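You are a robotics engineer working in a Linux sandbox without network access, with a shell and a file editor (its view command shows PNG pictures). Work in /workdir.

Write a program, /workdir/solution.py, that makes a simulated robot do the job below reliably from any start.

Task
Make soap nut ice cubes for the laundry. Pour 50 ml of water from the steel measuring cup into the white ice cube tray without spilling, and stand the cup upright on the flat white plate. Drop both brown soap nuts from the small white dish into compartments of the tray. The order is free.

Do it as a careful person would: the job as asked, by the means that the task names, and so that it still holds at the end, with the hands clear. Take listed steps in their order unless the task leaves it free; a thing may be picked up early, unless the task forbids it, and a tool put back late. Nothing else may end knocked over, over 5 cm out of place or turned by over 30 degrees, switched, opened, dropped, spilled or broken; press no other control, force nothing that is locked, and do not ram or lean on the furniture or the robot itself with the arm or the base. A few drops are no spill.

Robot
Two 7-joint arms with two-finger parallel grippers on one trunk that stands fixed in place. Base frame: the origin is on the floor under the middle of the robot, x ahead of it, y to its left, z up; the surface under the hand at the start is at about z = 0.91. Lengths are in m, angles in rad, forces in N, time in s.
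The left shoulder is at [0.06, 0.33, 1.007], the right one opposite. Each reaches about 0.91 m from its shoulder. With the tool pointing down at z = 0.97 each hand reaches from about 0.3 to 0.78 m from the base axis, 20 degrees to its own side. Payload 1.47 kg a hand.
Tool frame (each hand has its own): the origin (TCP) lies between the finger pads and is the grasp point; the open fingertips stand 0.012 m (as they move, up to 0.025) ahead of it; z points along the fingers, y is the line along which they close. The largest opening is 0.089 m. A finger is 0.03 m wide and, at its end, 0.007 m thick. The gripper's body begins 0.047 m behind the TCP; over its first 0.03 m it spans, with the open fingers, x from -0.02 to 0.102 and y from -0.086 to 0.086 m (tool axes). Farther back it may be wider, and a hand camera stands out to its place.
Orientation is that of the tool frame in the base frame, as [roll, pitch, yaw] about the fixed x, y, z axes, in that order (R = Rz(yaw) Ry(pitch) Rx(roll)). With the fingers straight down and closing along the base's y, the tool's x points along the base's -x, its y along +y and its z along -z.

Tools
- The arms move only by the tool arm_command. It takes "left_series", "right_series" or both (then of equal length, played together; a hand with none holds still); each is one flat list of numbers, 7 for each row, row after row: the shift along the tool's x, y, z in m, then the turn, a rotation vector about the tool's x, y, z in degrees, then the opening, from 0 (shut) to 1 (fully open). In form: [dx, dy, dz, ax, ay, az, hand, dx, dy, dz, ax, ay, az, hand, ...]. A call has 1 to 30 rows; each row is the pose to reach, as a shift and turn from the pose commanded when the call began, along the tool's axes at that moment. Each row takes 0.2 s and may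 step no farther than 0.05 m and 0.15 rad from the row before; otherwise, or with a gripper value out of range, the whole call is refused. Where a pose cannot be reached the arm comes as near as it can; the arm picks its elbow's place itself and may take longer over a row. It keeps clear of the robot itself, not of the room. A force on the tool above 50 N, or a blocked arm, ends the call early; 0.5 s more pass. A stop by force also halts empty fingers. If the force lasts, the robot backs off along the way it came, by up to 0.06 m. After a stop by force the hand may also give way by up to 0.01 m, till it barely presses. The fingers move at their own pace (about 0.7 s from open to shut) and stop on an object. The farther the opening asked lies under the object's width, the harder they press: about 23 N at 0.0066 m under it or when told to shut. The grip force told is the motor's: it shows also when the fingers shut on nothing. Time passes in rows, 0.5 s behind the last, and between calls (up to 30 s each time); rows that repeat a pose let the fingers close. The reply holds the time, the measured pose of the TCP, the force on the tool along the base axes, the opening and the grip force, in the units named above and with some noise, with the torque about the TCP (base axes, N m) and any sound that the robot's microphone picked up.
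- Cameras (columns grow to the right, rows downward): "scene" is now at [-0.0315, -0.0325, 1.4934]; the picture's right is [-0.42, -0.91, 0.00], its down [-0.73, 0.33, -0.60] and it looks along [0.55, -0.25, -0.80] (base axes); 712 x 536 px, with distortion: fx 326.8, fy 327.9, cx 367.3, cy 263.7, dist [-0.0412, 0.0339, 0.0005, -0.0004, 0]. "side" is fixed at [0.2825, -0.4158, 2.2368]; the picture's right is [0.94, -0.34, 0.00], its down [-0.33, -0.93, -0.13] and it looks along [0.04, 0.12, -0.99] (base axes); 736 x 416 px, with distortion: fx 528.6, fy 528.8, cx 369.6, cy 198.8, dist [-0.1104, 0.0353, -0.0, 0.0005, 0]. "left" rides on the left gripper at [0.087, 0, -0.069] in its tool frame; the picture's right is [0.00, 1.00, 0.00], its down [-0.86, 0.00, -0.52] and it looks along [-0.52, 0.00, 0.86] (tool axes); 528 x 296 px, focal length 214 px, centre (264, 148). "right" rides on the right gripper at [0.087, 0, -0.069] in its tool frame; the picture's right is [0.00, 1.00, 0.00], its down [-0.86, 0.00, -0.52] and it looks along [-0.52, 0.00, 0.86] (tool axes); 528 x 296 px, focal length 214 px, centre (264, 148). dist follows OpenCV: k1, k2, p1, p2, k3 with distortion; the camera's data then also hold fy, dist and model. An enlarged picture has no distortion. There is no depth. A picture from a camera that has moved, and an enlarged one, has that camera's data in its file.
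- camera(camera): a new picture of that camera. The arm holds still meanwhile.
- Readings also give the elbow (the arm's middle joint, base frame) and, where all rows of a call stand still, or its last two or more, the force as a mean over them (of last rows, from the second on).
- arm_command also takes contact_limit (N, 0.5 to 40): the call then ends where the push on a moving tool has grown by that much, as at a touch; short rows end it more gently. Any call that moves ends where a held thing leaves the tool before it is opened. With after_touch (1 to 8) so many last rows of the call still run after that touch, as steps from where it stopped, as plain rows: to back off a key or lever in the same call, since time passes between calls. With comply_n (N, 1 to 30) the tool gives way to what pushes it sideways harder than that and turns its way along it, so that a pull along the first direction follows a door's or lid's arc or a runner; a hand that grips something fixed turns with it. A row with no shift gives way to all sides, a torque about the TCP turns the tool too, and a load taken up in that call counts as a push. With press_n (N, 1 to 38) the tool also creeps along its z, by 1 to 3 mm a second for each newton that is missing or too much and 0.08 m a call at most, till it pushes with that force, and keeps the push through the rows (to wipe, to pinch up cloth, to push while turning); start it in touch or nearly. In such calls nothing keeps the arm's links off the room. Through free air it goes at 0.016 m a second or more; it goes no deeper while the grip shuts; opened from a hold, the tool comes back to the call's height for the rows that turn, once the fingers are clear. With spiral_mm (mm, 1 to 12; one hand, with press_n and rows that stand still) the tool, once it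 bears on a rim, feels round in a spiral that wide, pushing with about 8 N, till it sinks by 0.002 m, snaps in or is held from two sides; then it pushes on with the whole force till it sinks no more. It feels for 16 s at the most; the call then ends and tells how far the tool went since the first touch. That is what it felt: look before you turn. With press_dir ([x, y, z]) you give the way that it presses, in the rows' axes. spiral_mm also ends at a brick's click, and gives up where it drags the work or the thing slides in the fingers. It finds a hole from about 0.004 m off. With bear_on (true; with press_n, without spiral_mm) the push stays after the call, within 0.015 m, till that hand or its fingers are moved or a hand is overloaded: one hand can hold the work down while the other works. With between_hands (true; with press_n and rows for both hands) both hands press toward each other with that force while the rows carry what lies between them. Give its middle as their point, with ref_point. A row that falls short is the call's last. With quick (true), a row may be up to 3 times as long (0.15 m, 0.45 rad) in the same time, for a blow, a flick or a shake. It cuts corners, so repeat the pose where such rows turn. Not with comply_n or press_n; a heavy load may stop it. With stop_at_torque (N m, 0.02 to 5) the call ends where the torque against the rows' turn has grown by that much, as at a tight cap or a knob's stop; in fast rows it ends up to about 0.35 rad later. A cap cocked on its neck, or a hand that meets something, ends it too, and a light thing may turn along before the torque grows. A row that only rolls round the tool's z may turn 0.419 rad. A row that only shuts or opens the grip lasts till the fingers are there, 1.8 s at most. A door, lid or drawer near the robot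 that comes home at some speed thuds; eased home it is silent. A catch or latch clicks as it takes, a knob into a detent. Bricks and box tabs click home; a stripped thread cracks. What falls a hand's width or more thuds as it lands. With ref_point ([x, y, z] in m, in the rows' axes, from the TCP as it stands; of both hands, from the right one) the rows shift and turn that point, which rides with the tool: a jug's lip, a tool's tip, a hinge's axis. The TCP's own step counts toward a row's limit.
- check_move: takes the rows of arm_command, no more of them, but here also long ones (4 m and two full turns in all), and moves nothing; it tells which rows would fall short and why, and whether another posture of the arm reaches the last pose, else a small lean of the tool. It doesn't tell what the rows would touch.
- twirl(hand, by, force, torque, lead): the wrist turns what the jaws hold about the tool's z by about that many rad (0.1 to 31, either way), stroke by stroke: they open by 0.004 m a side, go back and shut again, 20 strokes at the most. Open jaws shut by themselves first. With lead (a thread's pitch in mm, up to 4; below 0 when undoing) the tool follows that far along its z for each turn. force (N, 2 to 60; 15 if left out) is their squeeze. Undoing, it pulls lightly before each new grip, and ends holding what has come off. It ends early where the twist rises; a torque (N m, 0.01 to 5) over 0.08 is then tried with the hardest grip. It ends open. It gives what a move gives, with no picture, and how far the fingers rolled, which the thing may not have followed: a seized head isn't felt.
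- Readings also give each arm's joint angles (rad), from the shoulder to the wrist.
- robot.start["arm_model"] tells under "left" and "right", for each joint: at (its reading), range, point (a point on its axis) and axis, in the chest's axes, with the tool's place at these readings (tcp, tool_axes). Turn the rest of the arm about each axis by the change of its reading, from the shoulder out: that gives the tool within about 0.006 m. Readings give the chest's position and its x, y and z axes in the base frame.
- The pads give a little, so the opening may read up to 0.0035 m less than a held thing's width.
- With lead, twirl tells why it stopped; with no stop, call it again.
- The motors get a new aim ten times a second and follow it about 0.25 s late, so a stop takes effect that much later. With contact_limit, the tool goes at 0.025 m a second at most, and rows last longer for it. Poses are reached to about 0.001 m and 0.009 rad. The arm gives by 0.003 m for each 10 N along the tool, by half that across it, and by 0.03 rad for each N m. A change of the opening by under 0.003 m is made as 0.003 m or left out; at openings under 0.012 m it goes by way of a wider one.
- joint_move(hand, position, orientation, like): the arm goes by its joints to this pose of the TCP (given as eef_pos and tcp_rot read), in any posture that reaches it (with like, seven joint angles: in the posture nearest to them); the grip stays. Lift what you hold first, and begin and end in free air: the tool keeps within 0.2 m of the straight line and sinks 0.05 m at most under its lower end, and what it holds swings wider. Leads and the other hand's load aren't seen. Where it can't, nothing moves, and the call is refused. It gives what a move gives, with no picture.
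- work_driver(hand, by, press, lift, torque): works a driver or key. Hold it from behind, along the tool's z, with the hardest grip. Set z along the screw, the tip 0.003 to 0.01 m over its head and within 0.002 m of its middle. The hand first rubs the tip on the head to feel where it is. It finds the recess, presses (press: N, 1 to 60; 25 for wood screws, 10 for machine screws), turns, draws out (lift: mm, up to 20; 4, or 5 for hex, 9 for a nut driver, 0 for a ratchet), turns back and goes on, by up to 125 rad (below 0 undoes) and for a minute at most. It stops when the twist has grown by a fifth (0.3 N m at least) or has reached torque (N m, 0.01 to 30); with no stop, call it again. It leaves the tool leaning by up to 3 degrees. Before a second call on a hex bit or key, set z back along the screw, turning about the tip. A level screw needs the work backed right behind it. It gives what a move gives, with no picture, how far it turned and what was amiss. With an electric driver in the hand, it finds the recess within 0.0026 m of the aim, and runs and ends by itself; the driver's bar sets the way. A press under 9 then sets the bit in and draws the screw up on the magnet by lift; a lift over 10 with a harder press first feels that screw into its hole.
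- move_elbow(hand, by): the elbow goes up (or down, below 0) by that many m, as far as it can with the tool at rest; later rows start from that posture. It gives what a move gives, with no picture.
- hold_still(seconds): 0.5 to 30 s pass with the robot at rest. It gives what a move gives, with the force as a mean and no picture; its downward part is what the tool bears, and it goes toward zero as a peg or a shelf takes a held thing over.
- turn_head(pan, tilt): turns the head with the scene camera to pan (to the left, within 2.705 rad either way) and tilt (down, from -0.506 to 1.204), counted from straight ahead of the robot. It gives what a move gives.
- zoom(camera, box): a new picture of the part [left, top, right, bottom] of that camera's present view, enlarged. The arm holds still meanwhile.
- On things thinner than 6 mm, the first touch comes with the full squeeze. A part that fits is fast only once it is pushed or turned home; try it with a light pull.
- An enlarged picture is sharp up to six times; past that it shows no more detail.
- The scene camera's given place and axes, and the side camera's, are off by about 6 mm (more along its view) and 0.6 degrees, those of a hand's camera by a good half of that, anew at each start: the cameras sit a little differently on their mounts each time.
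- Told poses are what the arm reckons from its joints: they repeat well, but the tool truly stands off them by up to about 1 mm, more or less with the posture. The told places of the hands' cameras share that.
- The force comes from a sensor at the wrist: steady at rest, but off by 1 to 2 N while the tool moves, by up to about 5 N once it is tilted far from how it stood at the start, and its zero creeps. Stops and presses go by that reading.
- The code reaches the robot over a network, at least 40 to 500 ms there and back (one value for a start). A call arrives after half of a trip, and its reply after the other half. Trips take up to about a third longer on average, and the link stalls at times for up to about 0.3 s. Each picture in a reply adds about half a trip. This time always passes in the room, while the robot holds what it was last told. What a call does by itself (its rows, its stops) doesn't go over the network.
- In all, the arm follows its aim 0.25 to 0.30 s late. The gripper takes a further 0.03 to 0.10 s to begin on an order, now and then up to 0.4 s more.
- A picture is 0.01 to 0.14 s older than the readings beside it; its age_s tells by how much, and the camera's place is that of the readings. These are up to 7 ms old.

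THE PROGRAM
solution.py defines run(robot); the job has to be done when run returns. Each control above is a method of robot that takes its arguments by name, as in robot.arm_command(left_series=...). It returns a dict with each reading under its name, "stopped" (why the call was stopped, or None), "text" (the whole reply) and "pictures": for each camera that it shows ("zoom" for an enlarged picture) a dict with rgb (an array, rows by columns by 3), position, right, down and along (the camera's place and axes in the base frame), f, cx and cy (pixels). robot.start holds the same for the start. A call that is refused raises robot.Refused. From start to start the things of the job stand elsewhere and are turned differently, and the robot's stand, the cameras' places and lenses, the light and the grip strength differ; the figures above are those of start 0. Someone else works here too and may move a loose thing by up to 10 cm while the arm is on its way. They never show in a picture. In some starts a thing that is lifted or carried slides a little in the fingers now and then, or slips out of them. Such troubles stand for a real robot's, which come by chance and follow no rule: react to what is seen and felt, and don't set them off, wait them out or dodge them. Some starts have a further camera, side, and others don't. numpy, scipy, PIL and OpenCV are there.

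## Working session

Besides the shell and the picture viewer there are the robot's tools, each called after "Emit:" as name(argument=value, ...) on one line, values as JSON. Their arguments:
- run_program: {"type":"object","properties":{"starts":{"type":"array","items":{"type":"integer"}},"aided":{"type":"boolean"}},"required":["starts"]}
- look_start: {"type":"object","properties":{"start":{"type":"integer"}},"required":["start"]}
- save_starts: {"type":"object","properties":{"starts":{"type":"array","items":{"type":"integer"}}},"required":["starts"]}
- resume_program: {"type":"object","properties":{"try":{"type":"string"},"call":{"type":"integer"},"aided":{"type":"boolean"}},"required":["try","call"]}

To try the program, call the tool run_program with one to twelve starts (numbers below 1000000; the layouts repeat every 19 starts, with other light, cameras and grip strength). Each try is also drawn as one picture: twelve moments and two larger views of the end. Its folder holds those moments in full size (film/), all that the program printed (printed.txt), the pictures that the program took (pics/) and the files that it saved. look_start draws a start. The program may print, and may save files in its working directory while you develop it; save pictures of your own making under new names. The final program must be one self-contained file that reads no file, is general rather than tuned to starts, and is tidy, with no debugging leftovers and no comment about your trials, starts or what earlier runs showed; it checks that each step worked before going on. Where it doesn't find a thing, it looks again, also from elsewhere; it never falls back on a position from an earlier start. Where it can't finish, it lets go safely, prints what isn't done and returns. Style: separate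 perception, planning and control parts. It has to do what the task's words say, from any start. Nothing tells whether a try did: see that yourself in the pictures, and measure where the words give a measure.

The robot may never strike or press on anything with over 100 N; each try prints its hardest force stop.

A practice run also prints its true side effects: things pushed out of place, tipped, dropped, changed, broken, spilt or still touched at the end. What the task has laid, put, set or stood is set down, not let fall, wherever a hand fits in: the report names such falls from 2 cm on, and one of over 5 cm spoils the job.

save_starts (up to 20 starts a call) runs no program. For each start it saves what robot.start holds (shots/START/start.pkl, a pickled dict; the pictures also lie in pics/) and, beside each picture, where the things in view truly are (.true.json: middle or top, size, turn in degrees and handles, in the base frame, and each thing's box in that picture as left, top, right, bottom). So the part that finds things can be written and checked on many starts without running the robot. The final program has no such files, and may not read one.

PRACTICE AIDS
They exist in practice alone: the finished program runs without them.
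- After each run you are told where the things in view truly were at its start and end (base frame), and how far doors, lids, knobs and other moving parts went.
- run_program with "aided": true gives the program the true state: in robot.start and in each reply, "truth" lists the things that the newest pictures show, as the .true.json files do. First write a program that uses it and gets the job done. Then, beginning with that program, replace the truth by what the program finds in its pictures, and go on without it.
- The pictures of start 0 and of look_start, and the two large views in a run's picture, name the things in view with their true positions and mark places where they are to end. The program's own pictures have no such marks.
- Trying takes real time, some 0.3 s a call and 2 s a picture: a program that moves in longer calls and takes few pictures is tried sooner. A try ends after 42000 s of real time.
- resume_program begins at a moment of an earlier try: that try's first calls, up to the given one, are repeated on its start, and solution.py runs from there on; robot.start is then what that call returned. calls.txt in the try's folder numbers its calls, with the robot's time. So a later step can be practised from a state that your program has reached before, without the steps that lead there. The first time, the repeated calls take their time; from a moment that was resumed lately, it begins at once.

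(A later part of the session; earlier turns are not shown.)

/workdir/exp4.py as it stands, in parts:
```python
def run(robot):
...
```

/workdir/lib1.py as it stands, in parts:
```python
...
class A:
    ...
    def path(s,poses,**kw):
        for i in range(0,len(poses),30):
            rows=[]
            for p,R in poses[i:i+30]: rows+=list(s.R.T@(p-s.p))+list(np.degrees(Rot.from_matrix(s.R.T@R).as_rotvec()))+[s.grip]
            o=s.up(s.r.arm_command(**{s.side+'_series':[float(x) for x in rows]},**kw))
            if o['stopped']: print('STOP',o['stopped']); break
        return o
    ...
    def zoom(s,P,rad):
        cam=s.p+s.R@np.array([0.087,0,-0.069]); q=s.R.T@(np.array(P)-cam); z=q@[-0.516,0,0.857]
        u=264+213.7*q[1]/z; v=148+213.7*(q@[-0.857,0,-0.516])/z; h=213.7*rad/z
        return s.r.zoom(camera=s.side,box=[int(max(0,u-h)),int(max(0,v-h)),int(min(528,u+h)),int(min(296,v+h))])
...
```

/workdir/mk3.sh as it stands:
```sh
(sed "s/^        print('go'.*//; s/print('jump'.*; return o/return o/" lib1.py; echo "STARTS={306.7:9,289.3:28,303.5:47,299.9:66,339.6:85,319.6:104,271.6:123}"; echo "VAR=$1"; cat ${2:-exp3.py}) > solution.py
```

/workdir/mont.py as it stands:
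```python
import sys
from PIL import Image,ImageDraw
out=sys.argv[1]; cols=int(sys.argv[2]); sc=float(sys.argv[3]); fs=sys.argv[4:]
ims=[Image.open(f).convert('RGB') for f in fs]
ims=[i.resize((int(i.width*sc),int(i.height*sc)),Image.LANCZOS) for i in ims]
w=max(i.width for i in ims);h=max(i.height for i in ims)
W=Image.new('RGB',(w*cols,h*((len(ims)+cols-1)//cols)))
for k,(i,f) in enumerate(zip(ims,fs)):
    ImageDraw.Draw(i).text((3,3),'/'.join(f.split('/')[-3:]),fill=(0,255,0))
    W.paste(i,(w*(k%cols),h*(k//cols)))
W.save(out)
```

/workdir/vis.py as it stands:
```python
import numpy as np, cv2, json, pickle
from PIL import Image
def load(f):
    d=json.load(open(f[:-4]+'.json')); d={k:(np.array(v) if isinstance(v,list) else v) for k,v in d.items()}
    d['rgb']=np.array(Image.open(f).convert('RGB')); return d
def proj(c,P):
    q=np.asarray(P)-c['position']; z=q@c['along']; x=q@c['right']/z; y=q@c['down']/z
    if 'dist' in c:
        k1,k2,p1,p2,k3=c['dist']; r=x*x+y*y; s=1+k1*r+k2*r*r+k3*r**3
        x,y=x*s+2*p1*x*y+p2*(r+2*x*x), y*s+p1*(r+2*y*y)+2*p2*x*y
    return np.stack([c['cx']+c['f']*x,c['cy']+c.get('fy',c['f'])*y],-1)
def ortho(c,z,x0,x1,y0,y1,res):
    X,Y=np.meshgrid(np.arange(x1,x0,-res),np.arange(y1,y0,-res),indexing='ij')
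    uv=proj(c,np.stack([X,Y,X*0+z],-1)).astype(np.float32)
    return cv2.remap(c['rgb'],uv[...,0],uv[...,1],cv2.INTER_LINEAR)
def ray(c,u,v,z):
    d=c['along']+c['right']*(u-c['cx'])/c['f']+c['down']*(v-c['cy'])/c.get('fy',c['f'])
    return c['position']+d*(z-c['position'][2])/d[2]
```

View /workdir/v/a.png

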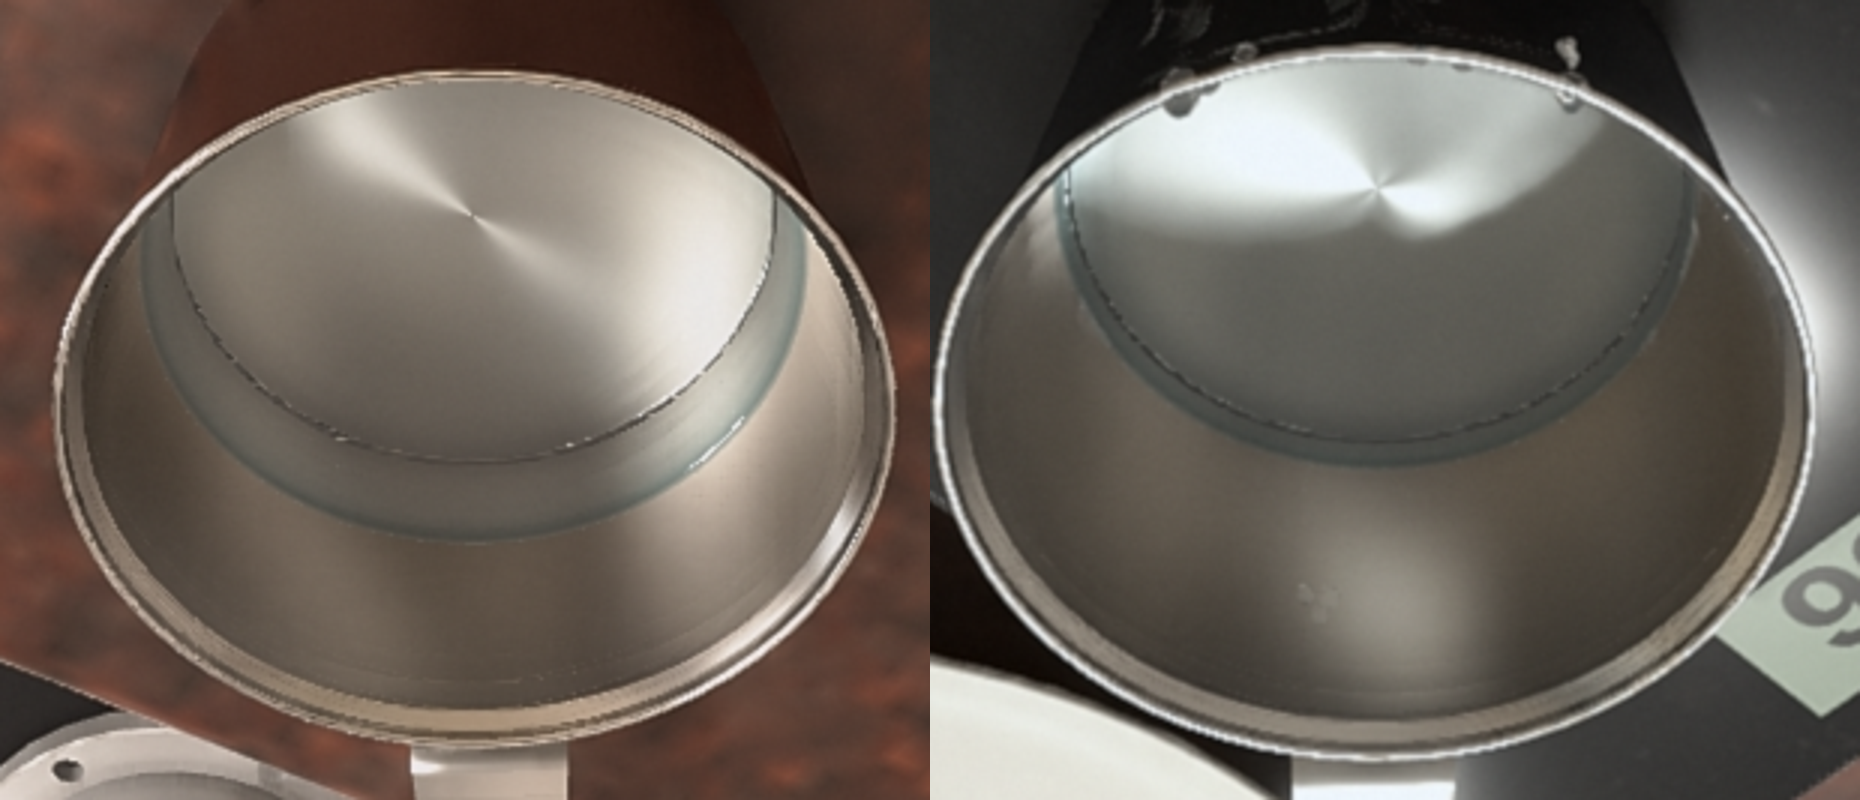

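```bash
cd /workdir
mkdir -p src; cat > src/a_base.py <<'E'
"""Soap nut ice cubes: two nuts and 50 ml of water into the tray, the cup onto the plate.

Three parts: perception (pictures of the right hand's camera), planning (a model of
the arm and of the room) and control (the steps of the job, each of them checked).
Lengths are in m, angles in rad and volumes in ml, all in the robot's base frame.
"""
from dataclasses import dataclass, replace

import cv2
import numpy as np
from scipy import ndimage, optimize
from scipy.spatial.transform import Rotation

# The things of the job.
COUNTER_Z = 0.91
CUP_RADIUS, CUP_HEIGHT = 0.039, 0.051
HANDLE_REACH, HANDLE_WIDTH = 0.126, 0.019
TRAY_SIZE, TRAY_TOP = np.array([0.27, 0.105]), COUNTER_Z + 0.032
CELL_PITCH, CELL_SIZE = np.array([0.035, 0.0445]), np.array([0.028, 0.0375])
PLATE_RADIUS, PLATE_TOP, PLATE_FLOOR = 0.099, COUNTER_Z + 0.02, COUNTER_Z + 0.006
DISH_RADIUS, DISH_TOP, DISH_FLOOR = 0.073, COUNTER_Z + 0.03, COUNTER_Z + 0.005
NUT_RADIUS, NUT_COUNT = 0.009, 2
WATER_WANTED = 50.0

# The hand and its camera (tool axes).
FULL_OPENING = 0.089
CAMERA_AT = np.array([0.087, 0.0, -0.069])
CAMERA_AXES = np.array([[0.0, 1.0, 0.0], [-0.857, 0.0, -0.516], [-0.516, 0.0, 0.857]])
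CAMERA_FOCAL, CAMERA_SIZE = 213.7, np.array([528, 296])

UP = np.array([0.0, 0.0, 1.0])


class Failure(Exception):
    """A step could not be done."""


def heading(angle):
    """Level unit vector(s) at this angle from the base's x."""
    angle = np.asarray(angle, float)
    return np.stack([np.cos(angle), np.sin(angle), 0 * angle], -1)


def bearing(vector):
    return float(np.arctan2(vector[1], vector[0]))


def wrap(angle):
    return (angle + np.pi) % (2 * np.pi) - np.pi


def turn(vector):
    return Rotation.from_rotvec(vector).as_matrix()


def at_height(point, z):
    return np.array([point[0], point[1], z])


def level_distance(a, b):
    return np.linalg.norm(np.asarray(a)[..., :2] - np.asarray(b)[..., :2], axis=-1)


@dataclass(frozen=True)
class Pose:
    """A place p and an orientation R."""
    p: np.ndarray
    R: np.ndarray

    def __mul__(self, other):
        return Pose(self.p + self.R @ other.p, self.R @ other.R)

    def inverse(self):
        return Pose(-self.R.T @ self.p, self.R.T)

    def apply(self, points):
        return np.asarray(points) @ self.R.T + self.p

    def shifted(self, shift):
        return Pose(self.p + shift, self.R)

    def angle_to(self, other):
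        return Rotation.from_matrix(self.R.T @ other.R).magnitude()

    @property
    def yaw(self):
        return bearing(self.R[:, 0])


def upright(point, yaw=0.0):
    """The pose of a thing that stands level, with its x along yaw."""
    return Pose(np.asarray(point, float), turn(UP * yaw))
E
cat > /tmp/rim.py <<'E'
import sys,glob; sys.path[:0]=['/workdir','/workdir/src']
from a_base import *
from vis import load
from PIL import Image
class V:
    def __init__(s,c):
        s.c=c; s.rgb=c['rgb'].astype(np.float32)
    def pr(s,P):
        c=s.c; q=P-c['position']; z=q@c['along']; return np.stack([c['cx']-.5+c['f']*(q@c['right'])/z,c['cy']-.5+c['f']*(q@c['down'])/z],-1).astype(np.float32)
    def sm(s,P,img=None):
        uv=s.pr(P); return cv2.remap(s.rgb if img is None else img,uv[...,0],uv[...,1],cv2.INTER_CUBIC,borderMode=cv2.BORDER_REPLICATE)
th=np.linspace(0,2*np.pi,240,endpoint=False)
def fit(v,c):
    L=np.log(v.rgb.mean(2)+15)
    for reach in (0.012,0.005,0.002,0.001,0.001):
        rs=np.arange(-reach,reach+1e-6,0.0001)
        P=c+heading(th)[:,None]*(0.0385+rs)[None,:,None]
        S=v.sm(P,L); ridge=-ndimage.gaussian_filter1d(S,3.5,axis=1,order=2,mode='nearest'); ridge=ndimage.gaussian_filter1d(ridge,1.5,axis=0,mode='wrap')
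        k=ridge.argmax(1); uv=v.pr(P[np.arange(240),k])
        def res(x):
            cam=v.c; d=cam['along']+np.outer((uv[:,0]+.5-cam['cx'])/cam['f'],cam['right'])+np.outer((uv[:,1]+.5-cam['cy'])/cam['f'],cam['down'])
            Q=cam['position']+d*((x[2]-cam['position'][2])/d[:,2])[:,None]; return level_distance(Q,x)-0.0385
        r=optimize.least_squares(res,c,loss='cauchy',f_scale=reach/8); c=r.x
    return c,np.mean(np.abs(r.fun)<0.0002)
if __name__=='__main__':
  ims=[]
  for n in (9,28,47,66,85,104):
    fs=sorted(glob.glob(f'runs/009_start{n}/pics/*zoom.png'))
    for k in (0,1,2,5,6):
        v=V(load(fs[k])); c0=np.array([0.3789,-0.24,0.961]) if k<3 else np.array([0.645,-0.42,0.979])
        c,q=fit(v,c0)
        az=bearing(c-v.c['position']); t=az+np.linspace(-1.2,1.2,120); ds=np.arange(0.056,0.02,-0.0002)
        P=c+heading(t)[None]*0.0365-ds[:,None,None]*UP
        w=np.clip(v.sm(P),0,255); 
        ring=np.clip(v.sm(c+heading(az+th)[None]*np.arange(0.042,0.035,-0.0001)[:,None,None]),0,255)
        ims.append(np.vstack([ring[:70],cv2.resize(w,(240,180))]))
        print(n,k,np.round((c-c0)*1000,1),round(q,2),end=' | ')
    print()
  Image.fromarray(np.vstack([np.hstack(ims[i::5]) for i in range(5)]).astype(np.uint8)).save('v/a.png')
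E
python3 /tmp/rim.py
```

```text
9 0 [-2.1  4.3  1.7] 0.95 | 9 1 [1.5 1.9 1.8] 0.96 | 9 2 [1.2 2.  3.3] 0.98 | 9 5 [ 1.7 -2.5  1.4] 1.0 | 9 6 [2.9 4.  2.2] 0.95 | 
28 0 [-1.9  1.9  2.4] 0.92 | 28 1 [ 0.5 -0.3  2.4] 0.85 | 28 2 [-0.2 -0.3  3.2] 0.99 | 28 5 [-1.2  0.5  2. ] 0.92 | 28 6 [0.4 4.4 2.5] 0.85 | 
47 0 [-3.7  3.9  8. ] 0.89 | 47 1 [1.3 2.5 8. ] 0.76 | 47 2 [-1.4  0.6  9. ] 1.0 | 47 5 [ 4.1 -3.3  8.3] 0.95 | 47 6 [2.5 3.6 8.5] 0.79 | 
66 0 [-2.1  7.   6. ] 0.93 | 66 1 [4.3 3.5 5.5] 0.84 | 66 2 [2.  2.5 8. ] 1.0 | 66 5 [ 4.3 -5.3  5.7] 0.98 | 66 6 [2.5 5.1 6.1] 0.83 | 
85 0 [-2.8 -5.8 -1.5] 0.82 | 85 1 [-7.1  0.  -1.6] 0.7 | 85 2 [-5.1  1.2 -4.1] 1.0 | 85 5 [ 2.1  6.1 -1. ] 0.79 | 85 6 [-3.  -1.6 -1.1] 0.77 | 
104 0 [-3.2  8.8  6.4] 0.88 | 104 1 [6.6 3.6 6.4] 0.96 | 104 2 [ 3.8  1.1 10.4] 1.0 | 104 5 [ 4.9 -7.2  6.6] 0.97 | 104 6 [ 0.8 10.1  6.7] 0.91 | 
```

View /workdir/v/a.png

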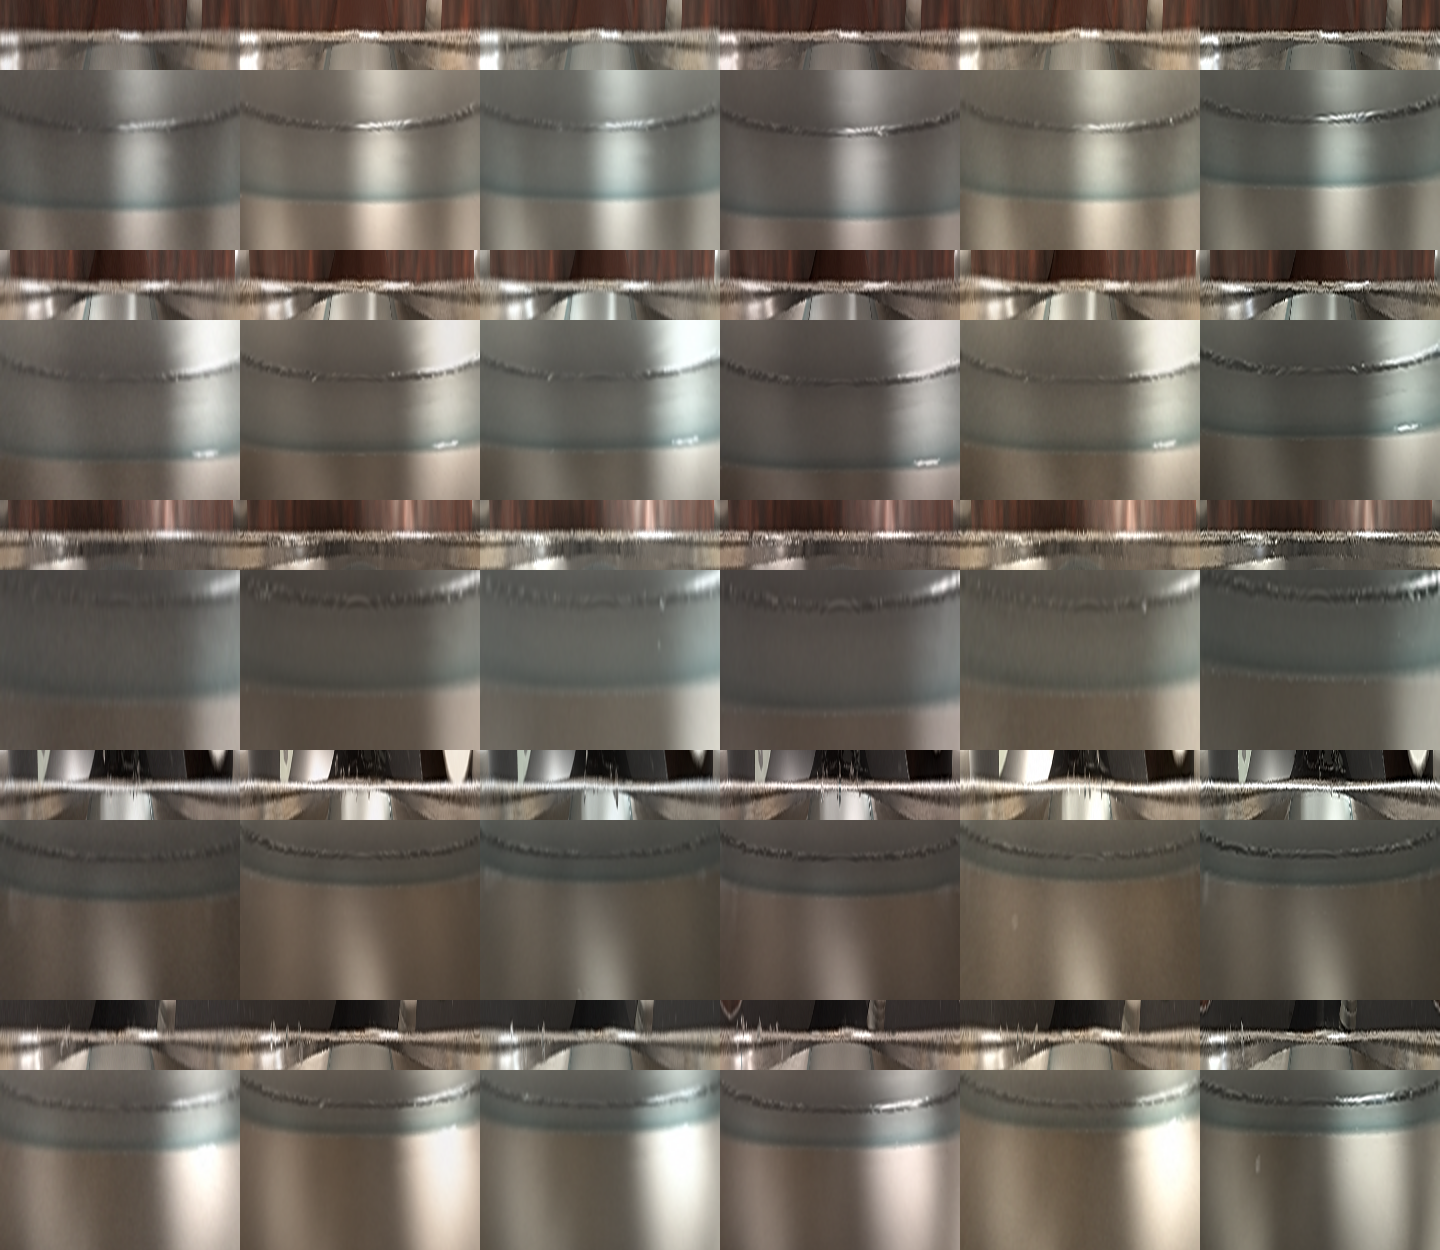

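```bash
cd /workdir; cat > /tmp/lev.py <<'E'
import sys; sys.path[:0]=['/tmp']
from rim import *
W={9:(159,115),28:(152,101),47:(149,99),66:(165,110),85:(149,96),104:(140,102)}
for R in (0.0345,0.035,0.0355):
  D=[]
  for n in W:
    fs=sorted(glob.glob(f'runs/009_start{n}/pics/*zoom.png'))
    for k in (0,1,2,5,6):
        v=V(load(fs[k])); c0=np.array([0.3789,-0.24,0.961]) if k<3 else np.array([0.645,-0.42,0.979])
        c,q=fit(v,c0)
        az=bearing(c-v.c['position']); t=az+np.linspace(-1.2,1.2,120); ds=np.arange(0.01,0.054,0.0001)
        w=v.sm(c+heading(t)[None]*R-ds[:,None,None]*UP).clip(0,255)+10
        blue=np.log((w[...,1]+w[...,2])/2/w[...,0])
        st=ndimage.gaussian_filter1d(blue,5,axis=0,order=1,mode='nearest')
        sect=st.reshape(len(ds),6,20).mean(2); dd=ds[sect.argmax(0)]*1000; m=st.mean(1)
        D.append((k,ds[m.argmax()]*1000,W[n][k>3],dd[[0,5]].mean()-dd[2:4].mean(),m.max()*10, np.sort(m[np.abs(np.arange(len(m))-m.argmax())>20])[-1]*10))
  D=np.array(D); s=D[:,0]!=2
  p=np.polyfit(D[s,1],D[s,2],1); print(R,p,'curv',D[s,3].mean(),D[~s,3].mean()); print(np.round(np.polyval(p,D[:,1])-D[:,2],1).reshape(6,5).T)
print(np.round(D[:,1],1).reshape(6,5).T); print(np.round(D[:,4].min(),3),np.round(D[:,5].max(),3))
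E
python3 /tmp/lev.py
```

```text
0.0345 [ -3.78741362 253.85702726] curv -0.06249999999999941 0.12500000000000058
[[-1.3 -0.8  0.7 -0.9  0.7 -0.1]
 [-0.6 -0.   0.7  0.2  2.2  0.6]
 [ 2.8  3.8  4.1  4.8  6.   4. ]
 [-1.7  0.6 -0.4 -0.4  1.8 -0.4]
 [-1.3  0.6 -0.4  0.7  1.4 -1.9]]
0.035 [ -3.76425014 255.87962553] curv 0.24791666666666487 0.5333333333333314
[[-1.4 -0.8  0.7 -1.   0.7 -0.1]
 [-0.6 -0.   0.7  0.2  2.2  0.7]
 [-0.2  1.5  1.5  2.4  3.4  1.4]
 [-1.8  0.9 -0.5 -0.2  1.8 -0.5]
 [-1.4  0.5 -0.5  0.6  1.4 -2. ]]
0.0355 [ -3.74091008 257.73704178] curv 0.5729166666666631 0.8749999999999952
[[-1.5 -0.9  0.6 -0.8  1.  -0.1]
 [-0.8  0.2  1.  -0.   2.1  0.6]
 [-2.6 -1.3 -1.2 -0.   1.  -1.6]
 [-1.7  0.7 -0.3 -0.4  2.  -0.3]
 [-1.7  0.7 -0.6  0.7  1.3 -2.1]]
[[26.8 28.5 28.9 25.  28.8 31.5]
 [26.6 28.2 28.8 24.8 28.5 31.3]
 [27.1 28.6 29.4 24.8 28.8 31.9]
 [38.6 41.7 42.5 39.6 42.7 41.7]
 [38.6 41.7 42.6 39.3 42.9 42.2]]
0.036 0.017
```

```bash
cd /workdir; ls; ls runs; cat src/a_base.py
```

```text
exp2.py
exp3.py
exp4.py
lib0.py
lib1.py
mk2.sh
mk3.sh
mont.py
pics
runs
shots
solution.py
src
start0
v
vis.py
002_start0
003_start0
003_start1
003_start2
003_start3
003_start5
003_start9
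004_start9
005_start9
006_start9
008_start28
008_start47
008_start66
008_start9
009_start104
009_start28
009_start47
009_start66
009_start85
009_start9
"""Soap nut ice cubes: two nuts and 50 ml of water into the tray, the cup onto the plate.

Three parts: perception (pictures of the right hand's camera), planning (a model of
the arm and of the room) and control (the steps of the job, each of them checked).
Lengths are in m, angles in rad and volumes in ml, all in the robot's base frame.
"""
from dataclasses import dataclass, replace

import cv2
import numpy as np
from scipy import ndimage, optimize
from scipy.spatial.transform import Rotation

# The things of the job.
COUNTER_Z = 0.91
CUP_RADIUS, CUP_HEIGHT = 0.039, 0.051
HANDLE_REACH, HANDLE_WIDTH = 0.126, 0.019
TRAY_SIZE, TRAY_TOP = np.array([0.27, 0.105]), COUNTER_Z + 0.032
CELL_PITCH, CELL_SIZE = np.array([0.035, 0.0445]), np.array([0.028, 0.0375])
PLATE_RADIUS, PLATE_TOP, PLATE_FLOOR = 0.099, COUNTER_Z + 0.02, COUNTER_Z + 0.006
DISH_RADIUS, DISH_TOP, DISH_FLOOR = 0.073, COUNTER_Z + 0.03, COUNTER_Z + 0.005
NUT_RADIUS, NUT_COUNT = 0.009, 2
WATER_WANTED = 50.0

# The hand and its camera (tool axes).
FULL_OPENING = 0.089
CAMERA_AT = np.array([0.087, 0.0, -0.069])
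CAMERA_AXES = np.array([[0.0, 1.0, 0.0], [-0.857, 0.0, -0.516], [-0.516, 0.0, 0.857]])
CAMERA_FOCAL, CAMERA_SIZE = 213.7, np.array([528, 296])

UP = np.array([0.0, 0.0, 1.0])


class Failure(Exception):
    """A step could not be done."""


def heading(angle):
    """Level unit vector(s) at this angle from the base's x."""
    angle = np.asarray(angle, float)
    return np.stack([np.cos(angle), np.sin(angle), 0 * angle], -1)


def bearing(vector):
    return float(np.arctan2(vector[1], vector[0]))


def wrap(angle):
    return (angle + np.pi) % (2 * np.pi) - np.pi


def turn(vector):
    return Rotation.from_rotvec(vector).as_matrix()


def at_height(point, z):
    return np.array([point[0], point[1], z])


def level_distance(a, b):
    return np.linalg.norm(np.asarray(a)[..., :2] - np.asarray(b)[..., :2], axis=-1)


@dataclass(frozen=True)
class Pose:
    """A place p and an orientation R."""
    p: np.ndarray
    R: np.ndarray

    def __mul__(self, other):
        return Pose(self.p + self.R @ other.p, self.R @ other.R)

    def inverse(self):
        return Pose(-self.R.T @ self.p, self.R.T)

    def apply(self, points):
        return np.asarray(points) @ self.R.T + self.p

    def shifted(self, shift):
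        return Pose(self.p + shift, self.R)

    def angle_to(self, other):
        return Rotation.from_matrix(self.R.T @ other.R).magnitude()

    @property
    def yaw(self):
        return bearing(self.R[:, 0])


def upright(point, yaw=0.0):
    """The pose of a thing that stands level, with its x along yaw."""
    return Pose(np.asarray(point, float), turn(UP * yaw))
```

```bash
cd /workdir; cat lib1.py; cat exp4.py; cat mk3.sh; cat vis.py; cat mont.py
```

```text
import numpy as np, json
from scipy.spatial.transform import Rotation as Rot
from scipy.optimize import least_squares
UP=np.array([0,0,1.])
def rv(v): return Rot.from_rotvec(v).as_matrix()
def heading(a): return np.array([np.cos(a),np.sin(a),0.])
def tool_rot(yaw,lean=0.):
    """tool x toward yaw; lean>0 swings the fingers toward tool x (camera on top)"""
    x=heading(yaw); return np.column_stack([x,np.cross(-UP,x),-UP])@rv([0,lean,0])
class Kin:
    def __init__(s,m,chest):
        s.q0=np.array(m['at']); s.lim=np.array(m['range']); s.pt=np.array(m['point'])+chest; s.ax=np.array(m['axis']); s.ax/=np.linalg.norm(s.ax,axis=1)[:,None]
        s.tcp=np.array(m['tcp'])+chest; s.R0=Rot.from_matrix(np.array(m['tool_axes']).T).as_matrix()
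    def fk(s,q):
        Rs=rv(s.ax*(q-s.q0)[:,None]); R=np.eye(3); t=np.zeros(3); P=[];A=[]
        for i in range(7):
            P.append(R@s.pt[i]+t); A.append(R@s.ax[i]); R=R@Rs[i]; t=P[-1]-R@s.pt[i]
        return R@s.tcp+t,R@s.R0,np.array(P),np.array(A)
    def ik(s,q,p,R,pull=0.,it=30):
        q=np.array(q,float)
        for k in range(it):
            p0,R0,P,A=s.fk(q); e=np.r_[p-p0,Rot.from_matrix(R@R0.T).as_rotvec()]
            J=np.vstack([np.cross(A,p0-P).T,A.T]); Ji=J.T@np.linalg.inv(J@J.T+1e-5*np.eye(6))
            d=Ji@e
            if pull and k<it-5: d+=(np.eye(7)-Ji@J)@(-pull*q*np.array([0,0,1,0,.3,0,0]))
            elif np.abs(e).max()<1e-4: break
            q+=d*min(1,0.5/np.abs(d).max())
        return q,np.abs(e).max()
class A:
    def __init__(s,robot,side):
        s.r=robot; s.side=side; s.up(robot.start); s.grip=min(1,s.w/0.089)
        if 'arm_model' in robot.start: s.k=Kin(robot.start['arm_model'][side],np.array(robot.start['chest position']))
    def up(s,o):
        s.o=o; s.p=np.array(o[s.side+'_eef_pos']); s.R=Rot.from_euler('xyz',o[s.side+'_tcp_rot']).as_matrix(); s.w=o[s.side+'_width']; s.q=np.array(o[s.side+'_joint angles']); return o
    def path(s,poses,**kw):
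        for i in range(0,len(poses),30):
            rows=[]
            for p,R in poses[i:i+30]: rows+=list(s.R.T@(p-s.p))+list(np.degrees(Rot.from_matrix(s.R.T@R).as_rotvec()))+[s.grip]
            o=s.up(s.r.arm_command(**{s.side+'_series':[float(x) for x in rows]},**kw))
            if o['stopped']: print('STOP',o['stopped']); break
        return o
    def go(s,p,R=None,grip=None,step=0.04,ang=0.12,**kw):
        p=np.array(p,float); R=s.R if R is None else R
        if grip is not None: s.grip=grip
        d=p-s.p; w=Rot.from_matrix(s.R.T@R).as_rotvec()
        n=int(max(1,np.ceil(np.linalg.norm(d)/step),np.ceil(np.linalg.norm(w)/ang)))
        poses=[(s.p+d*i/n,s.R@rv(w*i/n)) for i in range(1,n+1)]
        q=s.q
        for pp,RR in poses: q,_=s.k.ik(q,pp,RR)
        o=s.path(poses,**kw)
        print('go',np.round(s.p,4),'q',s.q,'dq pred',np.round(s.q-q,2))
        return o
    def jump(s,p,R):
        best=None
        for j7 in (-2,0,2):
            q,e=s.k.ik([np.arctan2(p[1]-s.k.pt[0][1],p[0]-0.06)*s.k.ax[0][2],-0.3,0,1.8,0,1.6,j7],np.array(p),R,pull=0.5)
            if e<1e-3 and (np.abs(q[6])<3.0) and (best is None or abs(q[6])<abs(best[6])): best=q
        o=s.up(s.r.joint_move(hand=s.side,position=[float(x) for x in p],orientation=Rot.from_matrix(R).as_euler('xyz').tolist(),like=best.tolist()))
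        print('jump',np.round(best,2),s.q,o['stopped']); return o
    def zoom(s,P,rad):
        cam=s.p+s.R@np.array([0.087,0,-0.069]); q=s.R.T@(np.array(P)-cam); z=q@[-0.516,0,0.857]
        u=264+213.7*q[1]/z; v=148+213.7*(q@[-0.857,0,-0.516])/z; h=213.7*rad/z
        return s.r.zoom(camera=s.side,box=[int(max(0,u-h)),int(max(0,v-h)),int(min(528,u+h)),int(min(296,v+h))])
def find(o,name): return [t for t in o['truth'] if t['name']==name]
def run(robot):
    V=VAR[STARTS[robot.start['pictures']['scene']['f']]]
    CLEAR,RATE,ALONG,ACROSS,TURN,INSET,END=V
    print(V)
    a=A(robot,'right'); l=A(robot,'left')
    l.go([0.33,0.3,1.25])
    cup=find(robot.start,'measuring cup')[0]; tray=find(robot.start,'ice cube tray')[0]; plate=find(robot.start,'side plate')[0]
    c=np.array(cup['centre']); y=np.radians(cup['yaw']); c=c-0.0435*heading(y); c[2]=0.961
    t=np.array(tray['centre']); sc=np.array(plate['centre'])+[0.04,-0.185,0]; sc[2]=0.979
    lean=np.radians(30); yaw=y+np.pi
    R=tool_rot(yaw,lean)
    def view(c,yaws,first=False):
        for yw in yaws:
            p=c+heading(np.radians(yw))*0.02+[0,0,0.07]
            (a.jump if first else a.go)(p,tool_rot(np.radians(yw),0)); first=False
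            a.zoom(c-[0,0,0.008],0.043)
    view(c,(100,30),True)
    a.go(c+[0,0,0.06],R); a.zoom(c,0.045)
    g=c-[0,0,0.014]
    a.go(g,R,step=0.015); a.go(g,R); a.go(g,R,grip=0.)
    g=a.p.copy(); dz=g[2]-0.961
    a.go(g+[0,0,0.06],step=0.01); robot.zoom(camera='right',box=[124,130,404,296])
    Rs=tool_rot(np.radians(-50),lean)
    def weigh(look=False,again=True):
        p=sc+[0,0,dz]
        a.go(p+[0,0,0.04],Rs,step=0.025,ang=0.1); a.go(p+[0,0,0.0005],Rs,step=0.01); p=a.p.copy(); a.go(p,Rs,grip=1.)
        a.go(p+[0,0,0.09],Rs)
        if look: view(sc,(-50,90))
        a.go(sc+[-0.1,0,0.1],tool_rot(0,lean)); a.zoom(sc+[-0.085,-0.01,-0.05],0.04)
        if again:
            a.go(p+[0,0,0.09],Rs); a.go(p,Rs,step=0.02); a.go(p,Rs); a.go(p,Rs,grip=0.); a.go(p+[0,0,0.05],Rs,step=0.01)
    weigh()
    ty=np.radians(tray['yaw']%180)
    Ru=tool_rot(ty+np.radians(TURN),lean); d=heading(ty+np.radians(TURN))
    lip=t+heading(ty)*ALONG+heading(ty+np.pi/2)*ACROSS
    off=-0.039*d+dz*UP
    def pose(deg):
        th=np.radians(deg); T=rv(np.cross(UP,d)*th); h=0.051*np.cos(th)
        h=max(min(h,INSET/np.tan(max(th,.01))),h-0.032)+CLEAR
        return np.array([lip[0],lip[1],0.942+h])+T@off,T@Ru
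    a.go(pose(0)[0]+[0,0,0.02],Ru,step=0.025,ang=0.1)
    a.path([pose(x) for x in np.linspace(0,22,7)]+[pose(22)]*2)
    n=int(np.ceil((END-22)/RATE))
    angs=list(np.linspace(22,END,n+1)[1:])+[END]*14+list(np.linspace(END,22,6)[1:])
    o=a.path([pose(x) for x in angs],**({'quick':True} if RATE>8.5 else {}))
    a.path([pose(x) for x in np.linspace(22,0,4)[1:]]+[(pose(0)[0]+[0,0,0.02*k],Ru) for k in range(1,4)])
    o=robot.camera(camera='right'); print([(k['centre'],k['tilt']) for k in find(o,'measuring cup')])
    weigh(True)
    d=heading(0); Rd=tool_rot(0,lean); lip=np.array([0.40,-0.40,0.985]); off=-0.039*d+dz*UP
    def pose(deg):
        T=rv(np.cross(UP,d)*np.radians(deg)); return lip+T@off,T@Rd
    a.go(pose(0)[0]+[0,0,0.02],Rd)
    a.path([pose(x) for x in list(np.linspace(0,100,14))+[100]*12]); a.path([pose(x) for x in np.linspace(100,0,14)])
    a.go(a.p+[0,0,0.04])
    weigh(False,False)
    R=tool_rot(ty-np.pi/2,np.radians(31)); a.go(np.array([t[0],t[1],1.15])-R@[0.087,0,-0.069],R); robot.zoom(camera='right',box=[64,38,464,258])
(sed "s/^        print('go'.*//; s/print('jump'.*; return o/return o/" lib1.py; echo "STARTS={306.7:9,289.3:28,303.5:47,299.9:66,339.6:85,319.6:104,271.6:123}"; echo "VAR=$1"; cat ${2:-exp3.py}) > solution.py
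import numpy as np, cv2, json, pickle
from PIL import Image
def load(f):
    d=json.load(open(f[:-4]+'.json')); d={k:(np.array(v) if isinstance(v,list) else v) for k,v in d.items()}
    d['rgb']=np.array(Image.open(f).convert('RGB')); return d
def proj(c,P):
    q=np.asarray(P)-c['position']; z=q@c['along']; x=q@c['right']/z; y=q@c['down']/z
    if 'dist' in c:
        k1,k2,p1,p2,k3=c['dist']; r=x*x+y*y; s=1+k1*r+k2*r*r+k3*r**3
        x,y=x*s+2*p1*x*y+p2*(r+2*x*x), y*s+p1*(r+2*y*y)+2*p2*x*y
    return np.stack([c['cx']+c['f']*x,c['cy']+c.get('fy',c['f'])*y],-1)
def ortho(c,z,x0,x1,y0,y1,res):
    X,Y=np.meshgrid(np.arange(x1,x0,-res),np.arange(y1,y0,-res),indexing='ij')
    uv=proj(c,np.stack([X,Y,X*0+z],-1)).astype(np.float32)
    return cv2.remap(c['rgb'],uv[...,0],uv[...,1],cv2.INTER_LINEAR)
def ray(c,u,v,z):
    d=c['along']+c['right']*(u-c['cx'])/c['f']+c['down']*(v-c['cy'])/c.get('fy',c['f'])
    return c['position']+d*(z-c['position'][2])/d[2]
import sys
from PIL import Image,ImageDraw
out=sys.argv[1]; cols=int(sys.argv[2]); sc=float(sys.argv[3]); fs=sys.argv[4:]
ims=[Image.open(f).convert('RGB') for f in fs]
ims=[i.resize((int(i.width*sc),int(i.height*sc)),Image.LANCZOS) for i in ims]
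w=max(i.width for i in ims);h=max(i.height for i in ims)
W=Image.new('RGB',(w*cols,h*((len(ims)+cols-1)//cols)))
for k,(i,f) in enumerate(zip(ims,fs)):
    ImageDraw.Draw(i).text((3,3),'/'.join(f.split('/')[-3:]),fill=(0,255,0))
    W.paste(i,(w*(k%cols),h*(k//cols)))
W.save(out)
```

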